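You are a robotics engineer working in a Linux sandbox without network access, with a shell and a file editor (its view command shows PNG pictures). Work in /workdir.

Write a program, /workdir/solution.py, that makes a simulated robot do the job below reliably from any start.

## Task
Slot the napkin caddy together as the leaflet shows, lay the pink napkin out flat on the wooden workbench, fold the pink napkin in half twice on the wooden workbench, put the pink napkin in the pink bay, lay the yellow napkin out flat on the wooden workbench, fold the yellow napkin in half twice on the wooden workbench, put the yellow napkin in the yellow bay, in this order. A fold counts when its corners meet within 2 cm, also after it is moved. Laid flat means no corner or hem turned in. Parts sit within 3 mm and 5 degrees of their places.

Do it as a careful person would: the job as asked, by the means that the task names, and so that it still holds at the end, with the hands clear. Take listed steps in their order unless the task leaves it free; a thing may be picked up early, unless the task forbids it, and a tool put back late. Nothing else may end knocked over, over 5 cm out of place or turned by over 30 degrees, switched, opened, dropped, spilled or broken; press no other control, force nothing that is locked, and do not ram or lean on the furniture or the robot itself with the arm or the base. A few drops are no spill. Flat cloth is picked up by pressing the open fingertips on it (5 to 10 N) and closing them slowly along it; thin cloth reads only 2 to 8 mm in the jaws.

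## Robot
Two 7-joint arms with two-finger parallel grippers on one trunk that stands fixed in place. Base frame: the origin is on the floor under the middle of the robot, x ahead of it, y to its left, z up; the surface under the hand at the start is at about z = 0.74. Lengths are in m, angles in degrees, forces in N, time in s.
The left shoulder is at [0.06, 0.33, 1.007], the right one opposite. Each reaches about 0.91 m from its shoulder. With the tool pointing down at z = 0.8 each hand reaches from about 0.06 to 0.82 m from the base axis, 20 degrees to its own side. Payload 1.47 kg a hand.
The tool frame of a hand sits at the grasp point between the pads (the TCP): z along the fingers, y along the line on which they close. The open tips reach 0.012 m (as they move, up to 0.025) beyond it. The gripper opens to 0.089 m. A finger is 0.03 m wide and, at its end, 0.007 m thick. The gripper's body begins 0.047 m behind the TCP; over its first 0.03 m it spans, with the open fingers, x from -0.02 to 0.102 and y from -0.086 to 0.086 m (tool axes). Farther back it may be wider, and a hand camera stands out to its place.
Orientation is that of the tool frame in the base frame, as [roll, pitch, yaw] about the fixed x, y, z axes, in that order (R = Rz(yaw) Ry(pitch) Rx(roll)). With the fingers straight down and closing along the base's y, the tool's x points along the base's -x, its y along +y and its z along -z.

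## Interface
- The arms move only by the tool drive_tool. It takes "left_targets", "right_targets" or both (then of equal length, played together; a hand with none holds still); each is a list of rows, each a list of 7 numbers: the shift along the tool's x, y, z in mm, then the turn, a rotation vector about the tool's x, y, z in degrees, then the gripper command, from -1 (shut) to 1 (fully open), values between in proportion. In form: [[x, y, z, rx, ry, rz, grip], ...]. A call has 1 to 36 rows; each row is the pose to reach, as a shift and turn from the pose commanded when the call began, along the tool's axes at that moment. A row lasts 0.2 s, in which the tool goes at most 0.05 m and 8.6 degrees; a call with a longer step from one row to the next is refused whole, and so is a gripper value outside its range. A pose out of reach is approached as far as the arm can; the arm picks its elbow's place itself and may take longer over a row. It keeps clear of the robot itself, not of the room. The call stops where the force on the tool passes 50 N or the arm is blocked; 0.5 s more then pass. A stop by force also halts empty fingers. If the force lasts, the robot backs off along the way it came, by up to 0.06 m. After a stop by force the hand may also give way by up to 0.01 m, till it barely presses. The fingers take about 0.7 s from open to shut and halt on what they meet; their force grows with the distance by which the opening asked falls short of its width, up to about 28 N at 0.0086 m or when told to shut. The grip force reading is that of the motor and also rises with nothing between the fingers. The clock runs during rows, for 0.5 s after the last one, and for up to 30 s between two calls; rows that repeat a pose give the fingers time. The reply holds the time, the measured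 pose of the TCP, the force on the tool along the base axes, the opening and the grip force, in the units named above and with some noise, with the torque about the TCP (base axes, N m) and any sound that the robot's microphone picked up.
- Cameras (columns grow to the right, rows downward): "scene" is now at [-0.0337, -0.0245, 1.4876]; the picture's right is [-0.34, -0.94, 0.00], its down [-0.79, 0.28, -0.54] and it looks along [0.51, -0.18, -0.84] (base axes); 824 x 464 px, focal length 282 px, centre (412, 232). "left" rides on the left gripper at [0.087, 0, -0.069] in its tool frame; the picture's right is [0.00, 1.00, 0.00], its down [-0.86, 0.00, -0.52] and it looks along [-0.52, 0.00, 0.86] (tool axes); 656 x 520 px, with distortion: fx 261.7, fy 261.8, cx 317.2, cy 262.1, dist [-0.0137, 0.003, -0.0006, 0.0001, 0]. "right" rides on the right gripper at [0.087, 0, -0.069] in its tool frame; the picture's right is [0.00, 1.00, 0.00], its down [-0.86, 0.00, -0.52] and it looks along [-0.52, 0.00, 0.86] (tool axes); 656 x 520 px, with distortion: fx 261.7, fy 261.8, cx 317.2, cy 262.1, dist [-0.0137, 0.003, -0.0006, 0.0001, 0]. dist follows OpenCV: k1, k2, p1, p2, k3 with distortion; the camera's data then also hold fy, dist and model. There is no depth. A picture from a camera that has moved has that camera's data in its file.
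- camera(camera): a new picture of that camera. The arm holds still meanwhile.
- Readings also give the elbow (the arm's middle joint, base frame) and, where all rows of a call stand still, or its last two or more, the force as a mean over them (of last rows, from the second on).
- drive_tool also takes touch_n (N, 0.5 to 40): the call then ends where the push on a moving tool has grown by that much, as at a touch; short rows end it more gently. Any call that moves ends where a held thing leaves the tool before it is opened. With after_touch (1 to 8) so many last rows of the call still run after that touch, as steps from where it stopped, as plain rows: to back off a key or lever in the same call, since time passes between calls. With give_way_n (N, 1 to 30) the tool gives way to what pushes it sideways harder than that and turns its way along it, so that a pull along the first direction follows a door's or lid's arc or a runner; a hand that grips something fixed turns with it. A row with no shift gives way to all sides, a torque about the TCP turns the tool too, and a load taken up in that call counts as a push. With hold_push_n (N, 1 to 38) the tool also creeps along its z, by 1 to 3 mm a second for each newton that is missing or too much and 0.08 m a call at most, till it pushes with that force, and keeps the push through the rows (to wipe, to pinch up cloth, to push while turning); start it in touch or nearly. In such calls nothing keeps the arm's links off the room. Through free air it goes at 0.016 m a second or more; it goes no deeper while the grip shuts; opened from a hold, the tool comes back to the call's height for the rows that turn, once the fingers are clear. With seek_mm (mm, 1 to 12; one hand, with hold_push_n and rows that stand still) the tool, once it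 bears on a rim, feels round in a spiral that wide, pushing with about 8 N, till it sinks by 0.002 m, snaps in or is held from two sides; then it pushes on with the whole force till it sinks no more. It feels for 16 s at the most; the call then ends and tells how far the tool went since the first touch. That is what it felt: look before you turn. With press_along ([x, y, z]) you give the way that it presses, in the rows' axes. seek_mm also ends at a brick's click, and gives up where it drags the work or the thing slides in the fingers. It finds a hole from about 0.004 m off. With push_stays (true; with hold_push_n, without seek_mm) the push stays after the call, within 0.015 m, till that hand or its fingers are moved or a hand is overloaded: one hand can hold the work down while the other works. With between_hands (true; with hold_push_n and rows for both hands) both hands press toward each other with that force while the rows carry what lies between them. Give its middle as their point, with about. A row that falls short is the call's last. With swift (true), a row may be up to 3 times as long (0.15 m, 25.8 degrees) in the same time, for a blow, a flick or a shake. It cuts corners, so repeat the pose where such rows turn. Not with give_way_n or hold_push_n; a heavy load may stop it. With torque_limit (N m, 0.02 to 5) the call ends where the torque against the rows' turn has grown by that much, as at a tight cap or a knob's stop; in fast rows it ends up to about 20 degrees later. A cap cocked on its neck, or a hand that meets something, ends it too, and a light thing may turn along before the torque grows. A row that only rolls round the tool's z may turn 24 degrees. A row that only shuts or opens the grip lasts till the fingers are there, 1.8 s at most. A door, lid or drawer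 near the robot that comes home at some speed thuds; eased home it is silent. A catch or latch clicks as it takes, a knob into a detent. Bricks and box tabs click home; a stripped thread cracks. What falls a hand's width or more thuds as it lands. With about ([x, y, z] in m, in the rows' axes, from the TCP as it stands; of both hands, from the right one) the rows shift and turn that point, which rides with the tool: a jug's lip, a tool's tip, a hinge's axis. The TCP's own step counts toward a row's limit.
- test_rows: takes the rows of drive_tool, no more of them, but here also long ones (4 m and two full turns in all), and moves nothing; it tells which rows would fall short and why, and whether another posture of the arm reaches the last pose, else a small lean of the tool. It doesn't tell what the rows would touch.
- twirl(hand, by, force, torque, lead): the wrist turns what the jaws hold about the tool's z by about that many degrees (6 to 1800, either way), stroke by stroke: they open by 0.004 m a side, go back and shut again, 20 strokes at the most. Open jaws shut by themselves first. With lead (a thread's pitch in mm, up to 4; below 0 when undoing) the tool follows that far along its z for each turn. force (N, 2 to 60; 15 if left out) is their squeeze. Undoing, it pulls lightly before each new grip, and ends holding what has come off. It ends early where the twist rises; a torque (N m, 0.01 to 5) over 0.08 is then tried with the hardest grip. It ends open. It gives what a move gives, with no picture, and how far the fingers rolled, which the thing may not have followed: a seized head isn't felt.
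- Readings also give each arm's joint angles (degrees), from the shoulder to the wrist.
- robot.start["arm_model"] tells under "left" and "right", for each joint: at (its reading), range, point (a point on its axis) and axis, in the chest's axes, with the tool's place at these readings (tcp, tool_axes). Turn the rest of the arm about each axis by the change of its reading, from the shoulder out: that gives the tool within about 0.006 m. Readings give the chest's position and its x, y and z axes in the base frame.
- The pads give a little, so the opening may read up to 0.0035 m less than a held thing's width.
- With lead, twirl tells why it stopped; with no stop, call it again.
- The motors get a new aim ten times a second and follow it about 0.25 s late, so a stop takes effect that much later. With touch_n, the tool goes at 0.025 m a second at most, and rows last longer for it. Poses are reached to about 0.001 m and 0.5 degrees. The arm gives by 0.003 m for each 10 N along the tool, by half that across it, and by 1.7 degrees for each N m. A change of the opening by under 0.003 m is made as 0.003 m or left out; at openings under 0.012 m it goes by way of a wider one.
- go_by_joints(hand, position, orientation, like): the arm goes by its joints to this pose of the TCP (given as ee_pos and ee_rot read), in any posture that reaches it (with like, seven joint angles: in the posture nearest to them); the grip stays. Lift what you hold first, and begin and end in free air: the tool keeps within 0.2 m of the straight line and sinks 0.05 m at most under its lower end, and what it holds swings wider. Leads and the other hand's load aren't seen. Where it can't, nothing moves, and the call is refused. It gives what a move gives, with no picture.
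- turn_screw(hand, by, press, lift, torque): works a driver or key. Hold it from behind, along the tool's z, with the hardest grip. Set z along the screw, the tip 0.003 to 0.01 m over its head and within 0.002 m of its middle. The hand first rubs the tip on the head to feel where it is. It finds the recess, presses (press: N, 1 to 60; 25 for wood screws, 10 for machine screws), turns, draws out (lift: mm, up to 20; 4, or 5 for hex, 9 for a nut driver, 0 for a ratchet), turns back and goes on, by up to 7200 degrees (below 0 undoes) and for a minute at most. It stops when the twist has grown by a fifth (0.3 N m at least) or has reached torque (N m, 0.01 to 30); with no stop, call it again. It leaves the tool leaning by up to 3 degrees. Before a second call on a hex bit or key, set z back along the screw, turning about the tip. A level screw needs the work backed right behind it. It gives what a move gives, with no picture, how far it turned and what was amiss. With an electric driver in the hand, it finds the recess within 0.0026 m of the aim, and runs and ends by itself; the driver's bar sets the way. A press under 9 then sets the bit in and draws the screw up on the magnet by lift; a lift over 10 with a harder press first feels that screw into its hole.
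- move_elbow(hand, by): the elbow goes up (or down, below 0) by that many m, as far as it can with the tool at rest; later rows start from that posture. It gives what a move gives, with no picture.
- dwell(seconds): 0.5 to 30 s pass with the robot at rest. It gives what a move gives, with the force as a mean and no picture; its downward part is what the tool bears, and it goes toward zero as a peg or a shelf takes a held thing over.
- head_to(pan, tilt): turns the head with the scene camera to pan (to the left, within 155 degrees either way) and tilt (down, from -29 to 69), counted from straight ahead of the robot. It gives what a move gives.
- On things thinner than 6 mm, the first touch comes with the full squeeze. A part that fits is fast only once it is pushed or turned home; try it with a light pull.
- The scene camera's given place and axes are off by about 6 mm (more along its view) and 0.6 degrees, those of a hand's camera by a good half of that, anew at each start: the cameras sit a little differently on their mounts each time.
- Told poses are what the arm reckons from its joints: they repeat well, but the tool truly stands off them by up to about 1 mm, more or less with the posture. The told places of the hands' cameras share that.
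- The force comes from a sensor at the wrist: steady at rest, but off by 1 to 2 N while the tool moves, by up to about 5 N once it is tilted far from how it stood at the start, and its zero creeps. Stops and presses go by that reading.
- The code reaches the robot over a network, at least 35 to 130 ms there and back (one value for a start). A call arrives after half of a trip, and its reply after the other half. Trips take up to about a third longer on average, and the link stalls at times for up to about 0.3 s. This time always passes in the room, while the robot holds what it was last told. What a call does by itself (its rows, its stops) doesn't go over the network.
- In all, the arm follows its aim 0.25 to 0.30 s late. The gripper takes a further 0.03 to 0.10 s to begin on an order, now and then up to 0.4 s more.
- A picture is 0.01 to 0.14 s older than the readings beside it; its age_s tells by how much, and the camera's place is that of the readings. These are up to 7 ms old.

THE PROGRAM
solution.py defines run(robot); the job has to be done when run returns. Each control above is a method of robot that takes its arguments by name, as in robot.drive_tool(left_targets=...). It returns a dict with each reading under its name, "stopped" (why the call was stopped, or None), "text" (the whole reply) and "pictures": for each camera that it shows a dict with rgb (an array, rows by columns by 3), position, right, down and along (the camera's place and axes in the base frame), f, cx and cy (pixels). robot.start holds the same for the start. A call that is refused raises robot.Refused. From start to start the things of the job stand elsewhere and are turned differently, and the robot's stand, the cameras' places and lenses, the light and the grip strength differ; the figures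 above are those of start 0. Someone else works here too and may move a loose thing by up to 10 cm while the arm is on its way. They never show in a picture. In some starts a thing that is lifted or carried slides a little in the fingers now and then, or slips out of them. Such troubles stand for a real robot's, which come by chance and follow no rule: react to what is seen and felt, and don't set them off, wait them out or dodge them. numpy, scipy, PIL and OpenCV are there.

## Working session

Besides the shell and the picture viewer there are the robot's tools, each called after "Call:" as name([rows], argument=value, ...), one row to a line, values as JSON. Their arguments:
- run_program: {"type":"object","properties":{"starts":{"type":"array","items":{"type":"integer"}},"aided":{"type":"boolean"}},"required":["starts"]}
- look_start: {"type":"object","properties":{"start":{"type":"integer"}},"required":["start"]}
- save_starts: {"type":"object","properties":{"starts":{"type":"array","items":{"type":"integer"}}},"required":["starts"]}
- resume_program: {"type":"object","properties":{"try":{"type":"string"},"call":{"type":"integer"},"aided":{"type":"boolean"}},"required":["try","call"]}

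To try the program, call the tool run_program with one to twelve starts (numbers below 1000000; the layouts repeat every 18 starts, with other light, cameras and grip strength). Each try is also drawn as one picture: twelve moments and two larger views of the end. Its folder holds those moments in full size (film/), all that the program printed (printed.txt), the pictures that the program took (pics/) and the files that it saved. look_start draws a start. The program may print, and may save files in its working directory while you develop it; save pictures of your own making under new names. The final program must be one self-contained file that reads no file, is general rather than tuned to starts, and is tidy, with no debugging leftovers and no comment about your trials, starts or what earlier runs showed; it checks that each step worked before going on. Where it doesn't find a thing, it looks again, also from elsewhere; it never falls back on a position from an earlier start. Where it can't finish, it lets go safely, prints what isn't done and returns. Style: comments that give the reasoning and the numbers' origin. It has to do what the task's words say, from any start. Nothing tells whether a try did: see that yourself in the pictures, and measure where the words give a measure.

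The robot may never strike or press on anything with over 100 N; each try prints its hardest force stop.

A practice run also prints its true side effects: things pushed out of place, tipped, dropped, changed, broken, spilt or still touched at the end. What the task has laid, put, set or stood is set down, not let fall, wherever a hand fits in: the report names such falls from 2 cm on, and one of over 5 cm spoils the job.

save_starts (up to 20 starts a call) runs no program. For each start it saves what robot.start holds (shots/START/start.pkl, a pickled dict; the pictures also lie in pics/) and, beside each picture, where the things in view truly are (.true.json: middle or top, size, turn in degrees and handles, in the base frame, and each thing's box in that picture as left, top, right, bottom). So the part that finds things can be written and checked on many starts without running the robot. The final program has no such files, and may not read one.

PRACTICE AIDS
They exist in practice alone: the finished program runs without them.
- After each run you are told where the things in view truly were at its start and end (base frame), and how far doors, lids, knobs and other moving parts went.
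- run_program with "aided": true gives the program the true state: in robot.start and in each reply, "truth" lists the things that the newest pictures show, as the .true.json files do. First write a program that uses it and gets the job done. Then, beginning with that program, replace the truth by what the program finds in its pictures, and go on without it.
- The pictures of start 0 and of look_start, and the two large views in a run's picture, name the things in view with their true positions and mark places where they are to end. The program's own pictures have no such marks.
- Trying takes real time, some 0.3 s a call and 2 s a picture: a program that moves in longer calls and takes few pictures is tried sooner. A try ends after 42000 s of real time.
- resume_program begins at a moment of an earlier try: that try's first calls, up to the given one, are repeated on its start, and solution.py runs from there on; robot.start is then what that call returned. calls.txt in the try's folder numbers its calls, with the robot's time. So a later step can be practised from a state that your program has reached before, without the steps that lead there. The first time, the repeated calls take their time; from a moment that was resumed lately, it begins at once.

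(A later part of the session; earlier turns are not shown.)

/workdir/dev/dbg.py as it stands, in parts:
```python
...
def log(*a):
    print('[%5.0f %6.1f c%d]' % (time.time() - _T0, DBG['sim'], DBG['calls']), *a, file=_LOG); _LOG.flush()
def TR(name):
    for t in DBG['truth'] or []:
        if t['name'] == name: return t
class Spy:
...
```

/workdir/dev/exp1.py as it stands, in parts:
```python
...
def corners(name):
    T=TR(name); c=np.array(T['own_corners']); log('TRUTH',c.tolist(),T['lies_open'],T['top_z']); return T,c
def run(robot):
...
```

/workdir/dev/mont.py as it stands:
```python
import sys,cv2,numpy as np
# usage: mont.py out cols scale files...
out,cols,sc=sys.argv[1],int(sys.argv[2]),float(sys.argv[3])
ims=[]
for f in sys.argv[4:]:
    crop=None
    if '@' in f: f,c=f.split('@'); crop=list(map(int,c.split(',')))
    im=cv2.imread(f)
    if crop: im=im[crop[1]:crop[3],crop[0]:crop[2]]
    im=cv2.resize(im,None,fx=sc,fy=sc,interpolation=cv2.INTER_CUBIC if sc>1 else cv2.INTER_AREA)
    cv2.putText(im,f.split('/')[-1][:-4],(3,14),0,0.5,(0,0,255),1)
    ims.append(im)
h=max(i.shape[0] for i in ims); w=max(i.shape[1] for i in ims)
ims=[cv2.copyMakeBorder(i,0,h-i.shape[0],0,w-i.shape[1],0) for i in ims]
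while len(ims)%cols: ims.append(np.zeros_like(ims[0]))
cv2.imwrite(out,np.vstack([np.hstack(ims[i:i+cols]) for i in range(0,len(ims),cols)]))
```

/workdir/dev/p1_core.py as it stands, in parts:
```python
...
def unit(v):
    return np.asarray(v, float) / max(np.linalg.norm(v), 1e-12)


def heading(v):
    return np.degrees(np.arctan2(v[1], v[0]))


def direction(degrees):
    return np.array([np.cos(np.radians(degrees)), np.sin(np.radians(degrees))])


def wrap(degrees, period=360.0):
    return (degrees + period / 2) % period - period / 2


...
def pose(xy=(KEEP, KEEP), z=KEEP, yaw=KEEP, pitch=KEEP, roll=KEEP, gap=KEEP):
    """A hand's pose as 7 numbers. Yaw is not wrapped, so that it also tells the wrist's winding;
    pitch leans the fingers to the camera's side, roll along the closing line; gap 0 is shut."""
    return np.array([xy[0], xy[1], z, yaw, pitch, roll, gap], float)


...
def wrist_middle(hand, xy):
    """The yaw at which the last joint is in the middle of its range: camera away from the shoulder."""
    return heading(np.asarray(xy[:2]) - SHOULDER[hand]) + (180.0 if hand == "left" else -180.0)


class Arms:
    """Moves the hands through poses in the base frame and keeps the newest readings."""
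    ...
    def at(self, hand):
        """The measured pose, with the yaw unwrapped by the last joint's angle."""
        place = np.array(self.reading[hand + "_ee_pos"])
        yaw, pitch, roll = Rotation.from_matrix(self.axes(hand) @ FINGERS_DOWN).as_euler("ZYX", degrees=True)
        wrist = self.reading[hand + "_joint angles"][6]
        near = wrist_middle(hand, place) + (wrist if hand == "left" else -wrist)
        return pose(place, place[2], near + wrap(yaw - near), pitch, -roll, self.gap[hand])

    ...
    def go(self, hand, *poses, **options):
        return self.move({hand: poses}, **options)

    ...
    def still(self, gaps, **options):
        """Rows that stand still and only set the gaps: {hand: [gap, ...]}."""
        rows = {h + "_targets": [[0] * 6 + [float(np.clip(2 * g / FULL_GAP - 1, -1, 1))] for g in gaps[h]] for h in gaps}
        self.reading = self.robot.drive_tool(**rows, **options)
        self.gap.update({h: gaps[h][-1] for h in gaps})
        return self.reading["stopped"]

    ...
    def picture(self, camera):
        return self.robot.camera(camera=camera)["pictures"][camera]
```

```bash
cd /workdir; cat > dev/p2_camera.py <<'EOF'


class View:
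    """One picture with its camera: maps between base-frame points and pixels."""

    def __init__(self, picture):
        self.rgb = picture["rgb"]
        self.origin = np.array(picture["position"], float)
        axes = np.column_stack([picture["right"], picture["down"], picture["along"]])
        self.axes = Rotation.from_matrix(axes).as_matrix()
        self.lens = np.array([[picture["f"], 0, picture["cx"]], [0, picture.get("fy", picture["f"]), picture["cy"]], [0, 0, 1]])
        self.dist = np.array(picture.get("dist", np.zeros(5)), float)

    def project(self, points):
        local = (np.asarray(points, float) - self.origin) @ self.axes
        depth = np.maximum(local[..., 2], 1e-4)
        x, y = np.clip(local[..., 0] / depth, -2, 2), np.clip(local[..., 1] / depth, -2, 2)
        k1, k2, p1, p2, k3 = self.dist
        r2 = x * x + y * y
        radial = 1 + r2 * (k1 + r2 * (k2 + r2 * k3))
        u = x * radial + 2 * p1 * x * y + p2 * (r2 + 2 * x * x)
        v = y * radial + p1 * (r2 + 2 * y * y) + 2 * p2 * x * y
        return np.stack([u * self.lens[0, 0] + self.lens[0, 2], v * self.lens[1, 1] + self.lens[1, 2]], -1)

    def rays(self, pixels):
        flat = cv2.undistortPoints(np.asarray(pixels, float).reshape(-1, 1, 2), self.lens, self.dist).reshape(-1, 2)
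        return np.column_stack([flat, np.ones(len(flat))]) @ self.axes.T

    def on_plane(self, pixels, z):
        rays = self.rays(pixels)
        return self.origin + rays * ((z - self.origin[2]) / rays[:, 2])[:, None]
EOF
cat > dev/tools.py <<'EOF'
import pickle,glob,sys,os,re
exec(open('/workdir/dev/p1_core.py').read()); exec(open('/workdir/dev/p2_camera.py').read())
np.set_printoptions(precision=4, suppress=True, linewidth=200)
def load(f):
    d=pickle.load(open(f[:-4]+'.pkl','rb')); p=dict(d['cam']); p['rgb']=cv2.imread(f[:-4]+'.png')[:,:,::-1].copy(); d['pic']=p; return d
def thing(d,n):
    for t in d['truth'] or []:
        if t['name']==n: return t
def top(v,c,half,px,z=0.741):
    g=(np.arange(px)-px/2+0.5)*2*half/px
    X,Y=np.meshgrid(c[0]-g,c[1]-g,indexing='ij')
    uv=v.project(np.stack([X,Y,np.full_like(X,z)],-1)).astype(np.float32)
    return cv2.remap(v.rgb,uv[...,0],uv[...,1],cv2.INTER_LINEAR), lambda p:(int(px/2-(p[1]-c[1])*px/2/half),int(px/2-(p[0]-c[0])*px/2/half))
def grid(rows,out):
    w=max(sum(i.shape[1] for i in r) for r in rows if r)
    R=[np.hstack(r) for r in rows if r]
    cv2.imwrite(out,np.vstack([cv2.copyMakeBorder(r,0,2,0,w-r.shape[1],0) for r in R])[:,:,::-1])
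EOF
cat > dev/sheet.py <<'EOF'
exec(open('/workdir/dev/tools.py').read())
# sheet.py px name cams runs...
px=int(sys.argv[1]); name=sys.argv[2]+' napkin'; cams=sys.argv[3].split(','); rows=[]
for r in sys.argv[4:]:
    rng=None
    if '@' in r: r,x=r.split('@'); rng=list(map(int,x.split('-')))
    row=[]
    for f in sorted(glob.glob(r+'/v*.png')):
        if rng and not rng[0]<=int(f[-7:-4])<=rng[1]: continue
        d=load(f); T=thing(d,name)
        if d['name'] not in cams or T is None: continue
        v=View(d['pic'])
        if T['top_z']>0.83:
            u=v.project(T['centre']); h=int(0.22*v.lens[0,0]/np.linalg.norm(v.origin-T['centre']))
            im=cv2.resize(cv2.getRectSubPix(v.rgb,(2*h,2*h),tuple(map(float,u))),(px,px)); to=lambda p:tuple(int(a) for a in (v.project(p)-u+h)*px/2/h)
        else: im,to=top(v,T['centre'],0.2,px)
        for i,c in enumerate(T['own_corners']): cv2.circle(im,to(c),2,(0,0,255),-1); cv2.putText(im,str(i),to(c),0,0.4,(0,0,255),1)
        cv2.putText(im,r.split('start')[-1]+' '+f[-7:-4]+' %.2f'%T['lies_open'],(2,12),0,0.45,(0,255,0),1)
        row.append(im)
    n=1800//px
    rows+=[row[i:i+n] for i in range(0,len(row),n)]
grid(rows,'/workdir/dev/v.png')
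EOF
python3 dev/sheet.py 200 pink left runs/007_start{1,10,19,28,6,14,8,4}; grep -A14 "TWO 1 2 107" runs/007_start8/log.txt | cut -c1-260
```

```text
[  122   27.4 c13] TWO 1 2 107.96274155151659 287.9627415515166 -72.03725844848341 1.0
[  125   29.5 c14]    {'swift': True} l[0.3577, 0.1583, 0.9459][-179.6, -6.6, -36.0] F[0.5, -0.1, 0.0] o0.0299 j7=-6 r[0.3583, -0.1698, 0.9607][-179.9, -0.4, 133.8] F[-0.1, -0.3, 0.1] o0.0299 j7=-90 
[  128   31.5 c15]    {'swift': True} l[0.298, 0.1753, 0.9002][-179.6, 0.0, 108.0] F[0.5, -0.1, -0.6] o0.0299 j7=125 r[0.3573, -0.0097, 0.9009][179.8, 0.1, 108.4] F[0.1, -0.1, 0.4] o0.0299 j7=-60 
[  129   32.5 c16]    {'swift': True} l[0.2977, 0.1741, 0.8302][-179.9, 0.0, 107.9] F[0.2, 0.0, -0.8] o0.0299 j7=126 r[0.3582, -0.0101, 0.8296][179.8, 0.1, 107.9] F[0.0, 0.1, 0.3] o0.0299 j7=-64 
[  133   34.0 c17]     l[0.2991, 0.1757, 0.7682][179.7, 0.1, 107.9] F[0.5, -0.3, 0.1] o0.0299 j7=130 r[0.3574, -0.0101, 0.7678][-179.8, -0.2, 107.9] F[0.1, 0.1, -0.4] o0.0299 j7=-71 
[  159   37.8 c18]    {'hold_push_n': 6} l[0.2994, 0.1743, 0.7658][179.2, 0.0, 107.6] F[1.03, 0.28, 5.48] o0.0021 j7=131 r[0.3595, -0.0087, 0.7667][179.8, -0.6, 107.6] F[0.79, -0.05, 5.61] o0.0064 j7=-71 
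[  195   43.2 c19]     l[0.4542, -0.06, 1.0472][-180.0, 0.8, 0.3] F[-3.6, -0.4, 0.2] o0.0021 j7=51 r[0.2441, -0.0627, 1.0488][179.5, -0.1, 0.2] F[4.4, 0.2, 0.2] o0.0021 j7=57 
[  197   43.2 c20]    pic v004 scene
[  197   43.2 c20] TRUTH [[0.469, -0.061, 0.792], [0.475, -0.06, 1.022], [0.237, -0.063, 1.039], [0.236, -0.037, 0.808]] 0.09 1.043
[  223   47.1 c21]     l[0.454, 0.2361, 0.7697][179.9, 0.3, 0.2] F[-3.5, -0.6, -0.1] o0.0021 j7=19 r[0.2446, 0.2362, 0.7718][179.8, 0.0, -0.4] F[4.0, 0.4, -0.2] o0.0021 j7=74 
[  223   47.1 c21] TRUTH [[0.469, 0.005, 0.741], [0.476, 0.236, 0.744], [0.237, 0.237, 0.762], [0.229, 0.031, 0.74]] 0.88 0.766
[  233   48.7 c22]     l[0.4559, 0.2353, 0.7715][179.9, -0.2, -0.2] F[-0.21, -0.21, -0.2] o0.0299 j7=19 r[0.2398, 0.2376, 0.7705][179.8, 0.5, 0.1] F[0.53, -0.06, 0.09] o0.0299 j7=73 
[  240   51.5 c23]    {'swift': True} l[0.4408, 0.1973, 0.937][-179.9, -5.5, -71.9] F[0.4, -0.2, -0.2] o0.0888 j7=-61 r[0.2869, 0.0105, 0.947][179.8, 0.0, 63.9] F[0.1, -0.1, -0.2] o0.0888 j7=-8 
[  242   53.4 c24]    {'swift': True} l[0.4167, 0.1402, 0.993][-179.8, -13.1, 179.7] F[0.4, 0.0, -0.1] o0.0888 j7=-157 r[0.3598, -0.33, 1.0203][179.5, -0.2, 160.2] F[-0.3, 0.2, 0.7] o0.0888 j7=-131 
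[  243   53.4 c25]    pic v005 left
```

View /workdir/dev/v.png

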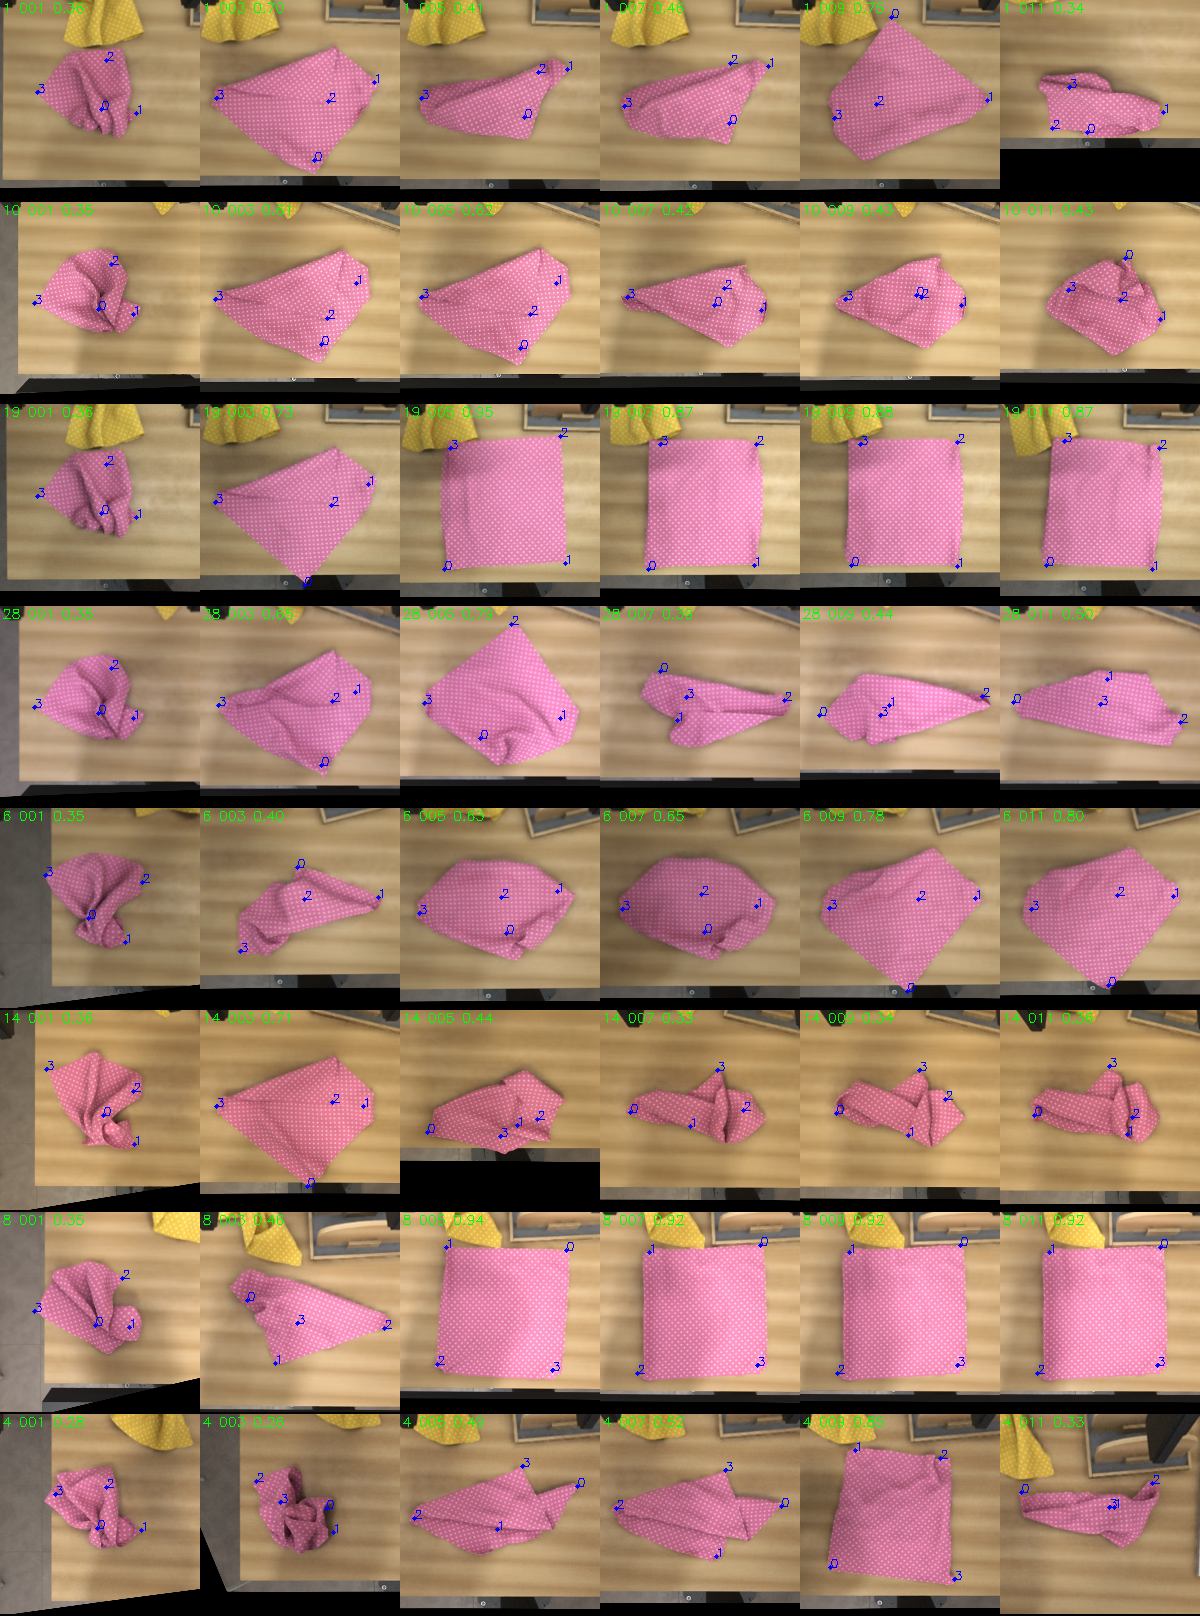

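```bash
cd /workdir
ls runs/007_start8/film; python3 dev/mont.py dev/v.png 2 1 $(ls runs/007_start8/film/* | sed -n '3p;13p') runs/007_start8/v002.png runs/007_start8/v004.png;  grep -A12 "TWO 0 1 49" runs/007_start1/log.txt | cut -c1-330 | sed -n '5,11p'; grep -A12 "TWO" runs/007_start14/log.txt | cut -c1-330 | sed -n '5,11p'
```

```text
00_0s.png
01_15s.png
02_24s.png
03_38s.png
04_43s.png
05_56s.png
06_72s.png
07_85s.png
08_92s.png
09_104s.png
10_113s.png
11_124s.png
[  512  113.6 c50]    {'hold_push_n': 6} l[0.547, 0.0987, 0.7659][179.7, 0.0, 48.9] F[-1.26, 0.25, 5.7] o0.0003 j7=65 r[0.4037, -0.0629, 0.7659][-179.8, -0.4, 49.1] F[-0.52, -0.06, 5.74] o0.0019 j7=-20 
[  551  118.5 c51]     l[0.5029, 0.2933, 1.0468][-179.9, 0.1, 0.2] F[0.0, 0.1, -0.2] o0.0000 j7=21 r[0.293, 0.2851, 1.0449][179.9, 0.0, 1.0] F[-0.3, -0.5, 0.0] o0.0019 j7=67  right hand out of reach, approached as far as the arm can: row 16 (row 16: the arm is stretched; short by 0.008 m and 1.0 degrees)
[  553  118.5 c52]    pic v010 scene
[  553  118.5 c52] TRUTH [[0.258, 0.283, 0.824], [0.28, 0.276, 1.009], [0.274, 0.282, 0.804], [0.339, 0.271, 0.741]] 0.17 1.027
[  586  122.5 c53]     l[0.5015, -0.0069, 0.7717][-179.8, 0.2, -0.2] F[0.1, 0.1, -0.1] o0.0000 j7=68 r[0.2933, -0.008, 0.7728][-179.8, 0.0, 0.1] F[-0.5, -0.6, 0.3] o0.0019 j7=51 
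[  586  122.5 c53] TRUTH [[0.255, 0.125, 0.741], [0.281, -0.02, 0.743], [0.264, 0.194, 0.741], [0.344, 0.161, 0.741]] 0.33 0.773
[  595  123.8 c54]     l[0.5011, -0.007, 0.772][-179.9, 0.2, -0.3] F[0.07, 0.14, -0.19] o0.0300 j7=68 r[0.2936, -0.0081, 0.7716][179.7, 0.1, 0.1] F[-0.46, -0.48, 0.04] o0.0300 j7=51 
[  219   49.5 c17]    {'hold_push_n': 6} l[0.4493, 0.2887, 0.7658][179.7, -0.2, 48.6] F[-0.54, 0.39, 5.89] o0.0013 j7=51 r[0.312, 0.1349, 0.7663][-179.7, -0.4, 48.6] F[0.11, -0.37, 5.86] o0.0025 j7=10 
[  242   53.3 c18]     l[0.5529, -0.0626, 1.048][-179.9, 0.3, 0.0] F[0.2, 0.6, 0.5] o0.0008 j7=40 r[0.3422, -0.0618, 1.0474][179.4, 0.2, -0.1] F[0.0, 0.3, -0.1] o0.0025 j7=47 
[  243   53.3 c19]    pic v004 scene
[  243   53.3 c19] TRUTH [[0.327, -0.054, 1.012], [0.352, -0.071, 0.818], [0.355, -0.114, 0.821], [0.312, -0.038, 0.831]] 0.14 1.034
[  267   57.2 c20]     l[0.5526, 0.2353, 0.7705][179.6, 0.0, -0.1] F[-0.1, -0.4, 0.3] o0.0008 j7=8 r[0.3438, 0.2375, 0.7731][-179.9, -0.2, 0.0] F[-0.4, -0.5, 0.5] o0.0025 j7=62 
[  267   57.2 c20] TRUTH [[0.329, 0.248, 0.741], [0.343, 0.075, 0.751], [0.356, 0.034, 0.744], [0.322, 0.109, 0.741]] 0.43 0.765
[  272   58.1 c21]     l[0.5528, 0.2356, 0.7703][179.6, 0.0, -0.1] F[-0.1, 0.04, -0.16] o0.0295 j7=8 r[0.3438, 0.2377, 0.7729][-179.9, -0.2, 0.0] F[-0.09, -0.11, 0.14] o0.0305 j7=62 
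```

View /workdir/dev/v.png

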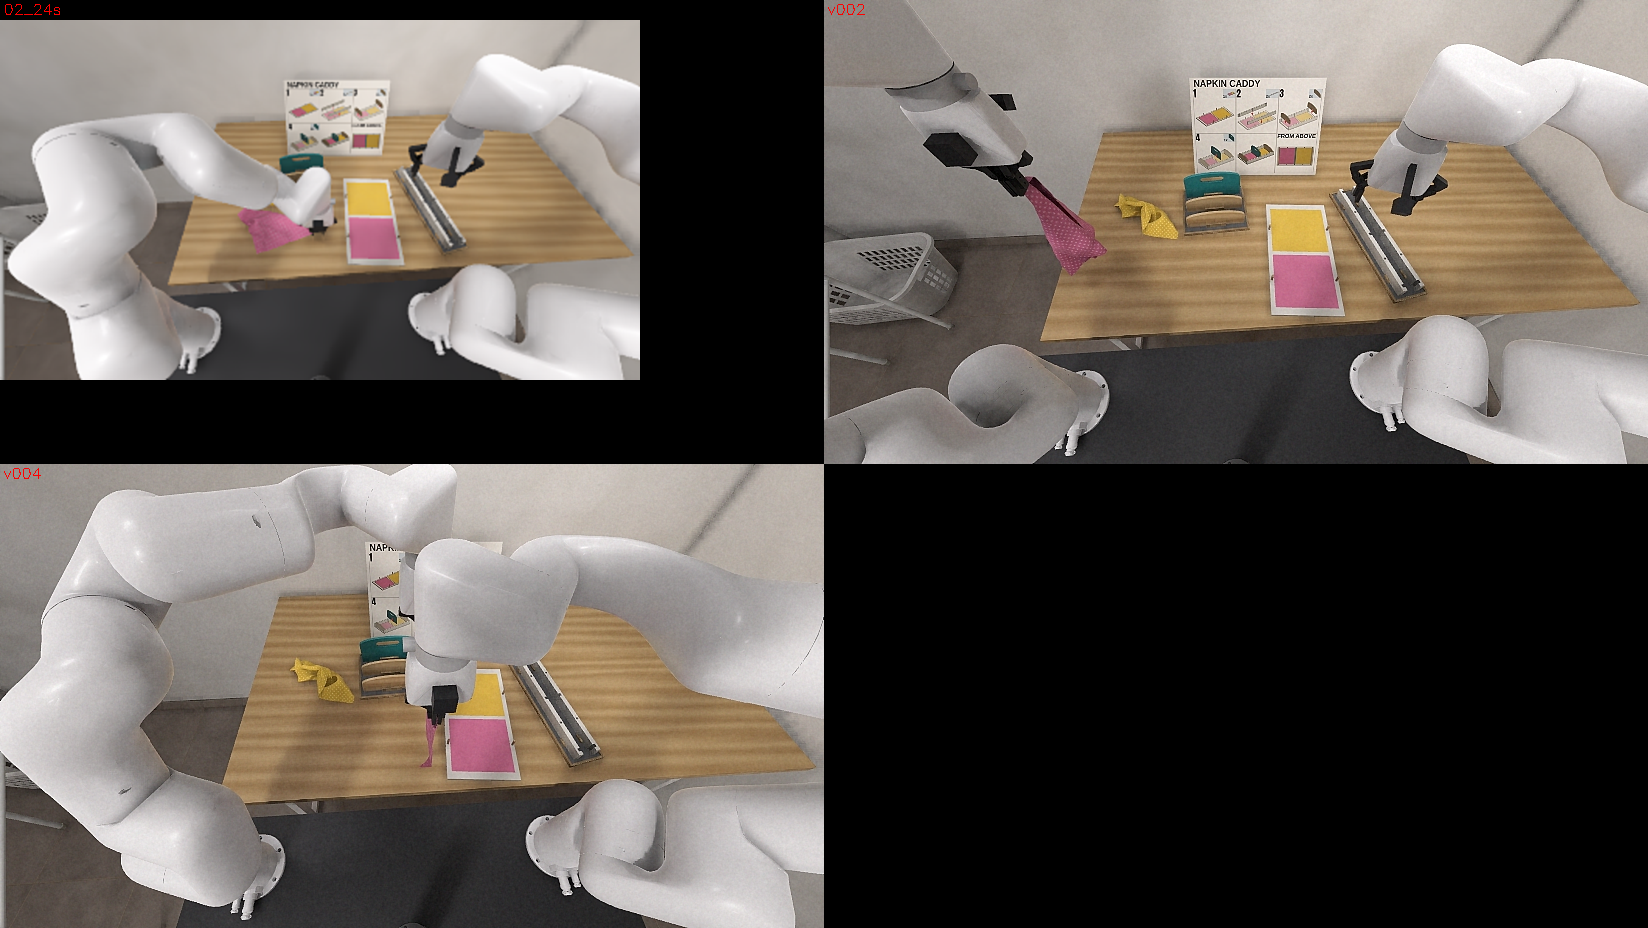

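```bash
cd /workdir
python3 - <<'EOF'
exec(open('/workdir/dev/tools.py').read())
ims=[]
for f in ['runs/007_start8/v005.png','runs/007_start19/v003.png','runs/007_start8/v003.png']:
    d=load(f); T=thing(d,'pink napkin'); v=View(d['pic'])
    c=np.array(T['centre'])+([0.04,0,0] if '8/v003' in f else [0,0,0])
    im,to=top(v,c,0.19,600); ims.append(im)
grid([ims],'dev/v.png')
d=load('runs/007_start8/v005.png'); T=thing(d,'pink napkin'); v=View(d['pic'])
im,to=top(v,T['centre'],0.1,400)
g=im[:,:,1].astype(float); g-=cv2.GaussianBlur(g,(0,0),10); g*=np.outer(np.hanning(400),np.hanning(400))
F=np.abs(np.fft.fftshift(np.fft.fft2(g,(2000,2000))))
for k in range(6):
    i,j=np.unravel_index(F.argmax(),F.shape); print(i-1000,j-1000,'period mm',0.5*2000/np.hypot(i-1000,j-1000),F.max()); F[i-20:i+20,j-20:j+20]=0
EOF
```

```text
-74 84 period mm 8.932845176608062 247721.4160363449
74 -84 period mm 8.932845176608062 247721.4160363449
82 81 period mm 8.675993553045107 239908.00435208096
-82 -81 period mm 8.675993553045107 239908.0043520809
-156 3 period mm 6.409071410447735 151238.7609858084
156 -3 period mm 6.409071410447735 151238.7609858084
```

View /workdir/dev/v.png

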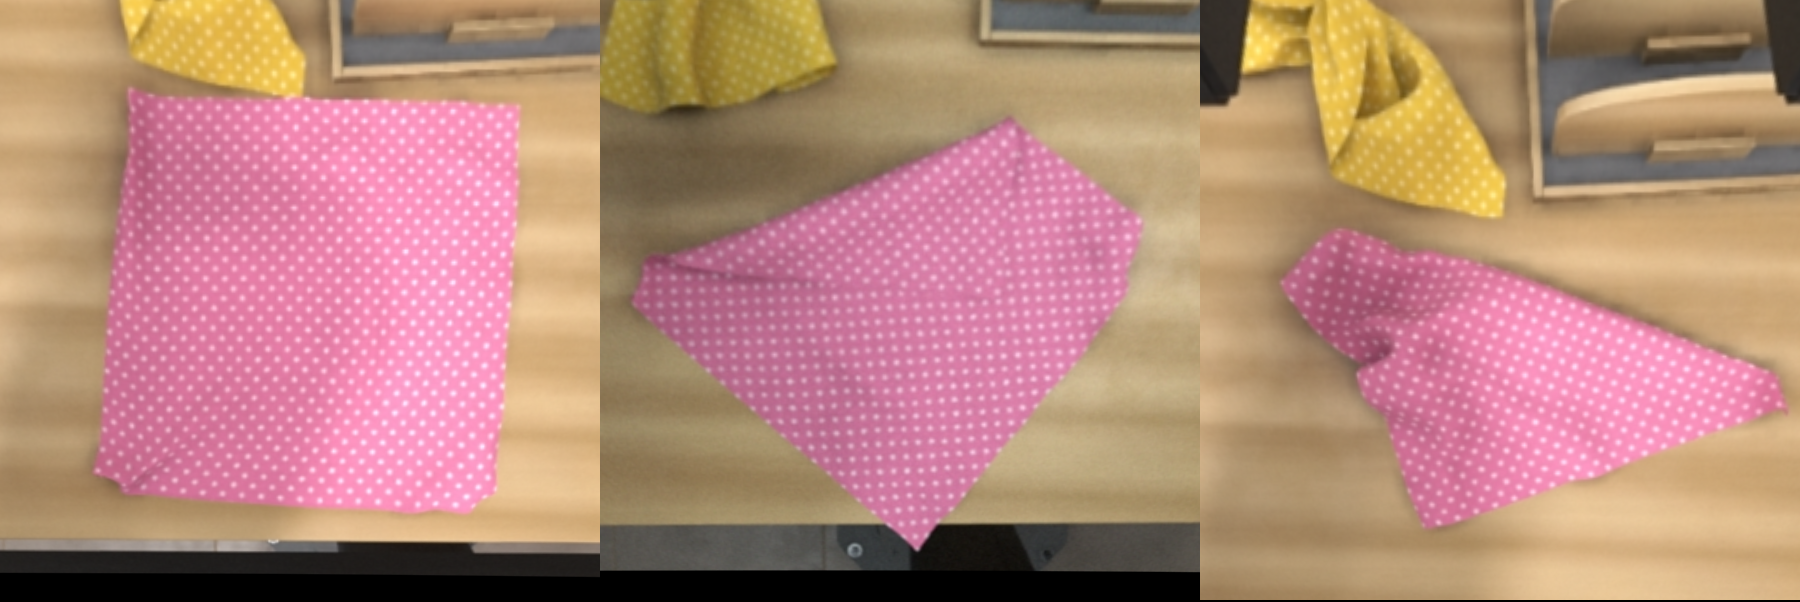

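```bash
cd /workdir
cat > dev/xlib.py <<'EOF'

TABLE=0.74
def fit_yaw(hand, xy, yaw, period=180., near=None):
    mid=wrist_middle(hand,xy)
    c=[yaw+period*k for k in range(-5,6) if abs(yaw+period*k-mid)<=168]
    return min(c,key=lambda y:abs(y-(mid if near is None else near)))
def corners(name,tag=''):
    T=TR(name); c=np.array(T['own_corners']); log('TRUTH',tag,c.tolist(),T['lies_open'],T['top_z']); return T,c
EOF
cat > dev/exp2.py <<'EOF'
def run(robot):
    robot=Spy(robot); A=Arms(robot); N='pink napkin'
    A.picture('left')
    def trial(i,kind,w,out,rel):
        T,c=corners(N); m=c.mean(0)[:2]
        e1=unit((c[(i+1)%4]-c[i])[:2]); e2=unit((c[(i-1)%4]-c[i])[:2])
        if kind=='diag': u=-unit(e1+e2); p=c[i,:2]-(w/2-out)*u
        else:
            if abs(e1[1])<abs(e2[1]): e1,e2=e2,e1
            u=-e1; p=c[i,:2]-(w/2-out)*u+0.015*e2
        yaw=heading(u)+90
        if direction(yaw+180)@(p-m)<0: yaw+=180
        yaw=fit_yaw('left',p,yaw,360 if kind!='diag' else 180,near=A.at('left')[3]) if kind=='diag' or abs(wrap(yaw-wrist_middle('left',p)))<168 else fit_yaw('left',p,yaw)
        log('TRIAL',i,kind,w,out,rel)
        A.go('left',pose(p,0.85,yaw,0,0,w),turn=22,step=0.06,swift=True); A.go('left',pose(p,0.78,yaw,0,0),pose(z=0.768),step=0.03); A.picture('left')
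        A.still({'left':[w,w]+list(np.linspace(w,0.013,3)[1:])+[0]},hold_push_n=6); corners(N,'pinched'); A.picture('left')
        A.go('left',pose(p+0.0*u,0.81),step=0.025); corners(N,'up'); A.picture('left')
        if rel=='low': A.go('left',pose(p+0.022*u,0.772),step=0.025)
        else: A.go('left',pose(p+0.018*u,0.792),step=0.025)
        A.still({'left':[0.045]}); corners(N,'released'); A.picture('left')
        A.go('left',pose(z=0.83)); corners(N,'after'); A.picture('left')
    trial(3,'edge',0.03,0.002,'high')
    trial(2,'edge',0.03,0.002,'high')
    trial(3,'diag',0.03,0.002,'high')
    trial(2,'edge',0.04,0.002,'low')
    trial(3,'edge',0.022,0.002,'low')
EOF
cat dev/p1_core.py dev/dbg.py dev/xlib.py dev/exp2.py > solution.py
```

```text
(no output)
```

Call:
resume_program(try="007_start8", call=25, aided=true)

```text
start 8: the program ran to its end; ended at 106 s after 61 calls; force stops 0; side effects: none; picture: runs/008_start8/film.png
truly, at the start (base frame, m): caddy side middle [0.443, -0.466, 0.762], turned -78.0 degrees; caddy side middle [0.433, -0.417, 0.762], turned 102.0 degrees; caddy end board middle [0.518, 0.023, 0.776], turned -87.0 degrees; caddy end board middle [0.578, 0.026, 0.776], turned -87.0 degrees; caddy divider middle [0.638, 0.029, 0.796], turned -87.0 degrees; pink napkin middle [0.339, 0.346, 0.754], its own corners [[0.312, 0.355, 0.741], [0.309, 0.287, 0.741], [0.407, 0.301, 0.741], [0.34, 0.477, 0.731]], 35% lying open; wooden workbench top [0.598, -0.31, 0.74], turned -90.0 degrees; pink bay top [0.315, -0.21, 0.748], turned -95.0 degrees; yellow napkin middle [0.577, 0.254, 0.753], its own corners [[0.659, 0.335, 0.749], [0.598, 0.313, 0.741], [0.474, 0.14, 0.742], [0.606, 0.238, 0.751]], 26% lying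 open; yellow bay top [0.481, -0.224, 0.748], turned -95.0 degrees; napkin caddy middle [0.398, -0.217, 0.756], turned -95.0 degrees; board tray middle [0.578, 0.026, 0.751], turned -87.0 degrees; narrow tray middle [0.438, -0.442, 0.747], turned -78.0 degrees
truly, at the end (base frame, m): caddy side middle [0.443, -0.466, 0.762], turned -78.0 degrees; caddy side middle [0.433, -0.417, 0.762], turned 102.0 degrees; caddy end board middle [0.518, 0.023, 0.776], turned -87.0 degrees; caddy end board middle [0.578, 0.026, 0.776], turned -87.0 degrees; caddy divider middle [0.638, 0.029, 0.796], turned -87.0 degrees; pink napkin middle [0.278, 0.135, 0.737], its own corners [[0.377, -0.012, 0.741], [0.419, 0.234, 0.741], [0.183, 0.276, 0.729], [0.204, 0.048, 0.693]], 82% lying open; wooden workbench top [0.598, -0.31, 0.74], turned -90.0 degrees; pink bay top [0.315, -0.21, 0.748], turned -95.0 degrees; yellow napkin middle [0.577, 0.254, 0.753], its own corners [[0.659, 0.335, 0.749], [0.598, 0.313, 0.741], [0.475, 0.14, 0.742], [0.606, 0.238, 0.751]], 26% lying open; yellow bay top [0.481, -0.224, 0.748], turned -95.0 degrees; napkin caddy middle [0.398, -0.217, 0.756], turned -95.0 degrees; narrow tray middle [0.438, -0.442, 0.747], turned -78.0 degrees; board tray middle [0.578, 0.026, 0.751], turned -87.0 degrees
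```

```bash
cd /workdir; R=$(ls -d runs/008*); grep -E "TRIAL|TRUTH|hold" $R/log.txt | cut -c1-170; python3 dev/mont.py dev/v.png 5 1 $(for i in $(seq 2 26); do printf "$R/v%03d.png@160,170,480,420 " $i; done)
```

```text
[  293    0.0 c1] TRUTH  [[0.47, 0.005, 0.741], [0.477, 0.245, 0.741], [0.243, 0.263, 0.742], [0.23, 0.033, 0.74]] 0.94 0.754
[  293    0.0 c1] TRIAL 3 edge 0.03 0.002 high
[  316   59.2 c5]    {'hold_push_n': 6} l[0.2472, 0.0428, 0.7661][-179.7, 0.3, 176.5] F[0.13, -0.33, 5.43] o0.0021 j7=-124 
[  316   59.2 c5] TRUTH pinched [[0.462, -0.003, 0.741], [0.467, 0.246, 0.741], [0.225, 0.252, 0.743], [0.232, 0.044, 0.74]] 0.92 0.753
[  325   60.3 c7] TRUTH up [[0.452, -0.009, 0.741], [0.465, 0.242, 0.741], [0.222, 0.25, 0.743], [0.227, 0.051, 0.777]] 0.89 0.794
[  338   63.0 c10] TRUTH released [[0.46, -0.009, 0.741], [0.455, 0.239, 0.741], [0.214, 0.235, 0.743], [0.223, 0.016, 0.741]] 0.93 0.757
[  341   63.9 c12] TRUTH after [[0.46, -0.009, 0.741], [0.455, 0.239, 0.741], [0.214, 0.235, 0.743], [0.223, 0.016, 0.741]] 0.93 0.757
[  341   63.9 c13] TRUTH  [[0.46, -0.009, 0.741], [0.455, 0.239, 0.741], [0.214, 0.235, 0.743], [0.223, 0.016, 0.741]] 0.93 0.757
[  341   63.9 c13] TRIAL 2 edge 0.03 0.002 high
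[  365   70.9 c17]    {'hold_push_n': 6} l[0.2304, 0.2221, 0.7658][179.8, 0.2, -177.6] F[-0.03, -0.32, 5.27] o0.0021 j7=-100 
[  365   70.9 c17] TRUTH pinched [[0.458, -0.007, 0.741], [0.452, 0.241, 0.741], [0.21, 0.222, 0.763], [0.22, 0.014, 0.741]] 0.92 0.763
[  373   72.0 c19] TRUTH up [[0.455, 0.001, 0.741], [0.439, 0.25, 0.741], [0.208, 0.222, 0.805], [0.216, 0.024, 0.741]] 0.88 0.805
[  384   74.1 c22] TRUTH released [[0.446, 0.005, 0.741], [0.442, 0.249, 0.741], [0.211, 0.262, 0.76], [0.211, 0.038, 0.741]] 0.9 0.766
[  386   75.0 c24] TRUTH after [[0.446, 0.005, 0.741], [0.442, 0.249, 0.741], [0.211, 0.262, 0.76], [0.211, 0.038, 0.741]] 0.9 0.766
[  387   75.0 c25] TRUTH  [[0.446, 0.005, 0.741], [0.442, 0.249, 0.741], [0.211, 0.262, 0.76], [0.211, 0.038, 0.741]] 0.9 0.766
[  387   75.0 c25] TRIAL 3 diag 0.03 0.002 high
[  407   80.8 c29]    {'hold_push_n': 6} l[0.2218, 0.045, 0.766][-179.8, -0.1, -49.6] F[-0.13, -0.17, 5.31] o0.0021 j7=12 
[  407   80.8 c29] TRUTH pinched [[0.441, 0.001, 0.741], [0.443, 0.249, 0.741], [0.201, 0.261, 0.741], [0.222, 0.044, 0.74]] 0.93 0.759
[  416   81.8 c31] TRUTH up [[0.43, -0.008, 0.741], [0.439, 0.242, 0.741], [0.196, 0.258, 0.737], [0.224, 0.049, 0.775]] 0.91 0.801
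[  430   84.0 c34] TRUTH released [[0.421, -0.016, 0.741], [0.428, 0.232, 0.741], [0.193, 0.247, 0.727], [0.197, 0.01, 0.724]] 0.91 0.749
[  433   84.9 c36] TRUTH after [[0.421, -0.016, 0.741], [0.428, 0.232, 0.741], [0.193, 0.247, 0.727], [0.197, 0.01, 0.724]] 0.91 0.749
[  434   84.9 c37] TRUTH  [[0.421, -0.016, 0.741], [0.428, 0.232, 0.741], [0.193, 0.247, 0.727], [0.197, 0.01, 0.724]] 0.91 0.749
[  434   84.9 c37] TRIAL 2 edge 0.04 0.002 low
[  459   91.2 c41]    {'hold_push_n': 6} l[0.2087, 0.228, 0.7658][-180.0, 0.2, -178.5] F[-0.04, -0.89, 4.31] o0.0021 j7=-100 
[  459   91.2 c41] TRUTH pinched [[0.407, -0.011, 0.741], [0.426, 0.235, 0.741], [0.18, 0.237, 0.75], [0.2, 0.029, 0.714]] 0.86 0.754
[  467   92.2 c43] TRUTH up [[0.402, -0.006, 0.741], [0.417, 0.244, 0.741], [0.18, 0.237, 0.793], [0.197, 0.044, 0.708]] 0.81 0.797
[  483   94.7 c46] TRUTH released [[0.392, -0.004, 0.741], [0.421, 0.241, 0.741], [0.185, 0.277, 0.737], [0.201, 0.051, 0.703]] 0.85 0.752
[  488   95.8 c48] TRUTH after [[0.392, -0.004, 0.741], [0.421, 0.241, 0.741], [0.185, 0.277, 0.737], [0.2, 0.051, 0.703]] 0.85 0.752
[  489   95.8 c49] TRUTH  [[0.392, -0.004, 0.741], [0.421, 0.241, 0.741], [0.185, 0.277, 0.737], [0.2, 0.051, 0.703]] 0.85 0.752
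[  489   95.8 c49] TRIAL 3 edge 0.022 0.002 low
[  511  101.4 c53]    {'hold_push_n': 6} l[0.2139, 0.0555, 0.7655][-179.3, 0.0, -175.8] F[-0.03, 0.25, 5.29] o0.0000 j7=-61 
[  511  101.4 c53] TRUTH pinched [[0.374, -0.013, 0.741], [0.419, 0.234, 0.741], [0.188, 0.272, 0.723], [0.197, 0.04, 0.711]] 0.82 0.755
[  518  102.5 c55] TRUTH up [[0.377, -0.012, 0.741], [0.419, 0.234, 0.741], [0.183, 0.276, 0.729], [0.205, 0.048, 0.693]] 0.82 0.749
[  530  104.8 c58] TRUTH released [[0.377, -0.012, 0.741], [0.419, 0.234, 0.741], [0.183, 0.276, 0.729], [0.204, 0.048, 0.693]] 0.82 0.749
[  534  105.9 c60] TRUTH after [[0.377, -0.012, 0.741], [0.419, 0.234, 0.741], [0.183, 0.276, 0.729], [0.204, 0.048, 0.693]] 0.82 0.749
```

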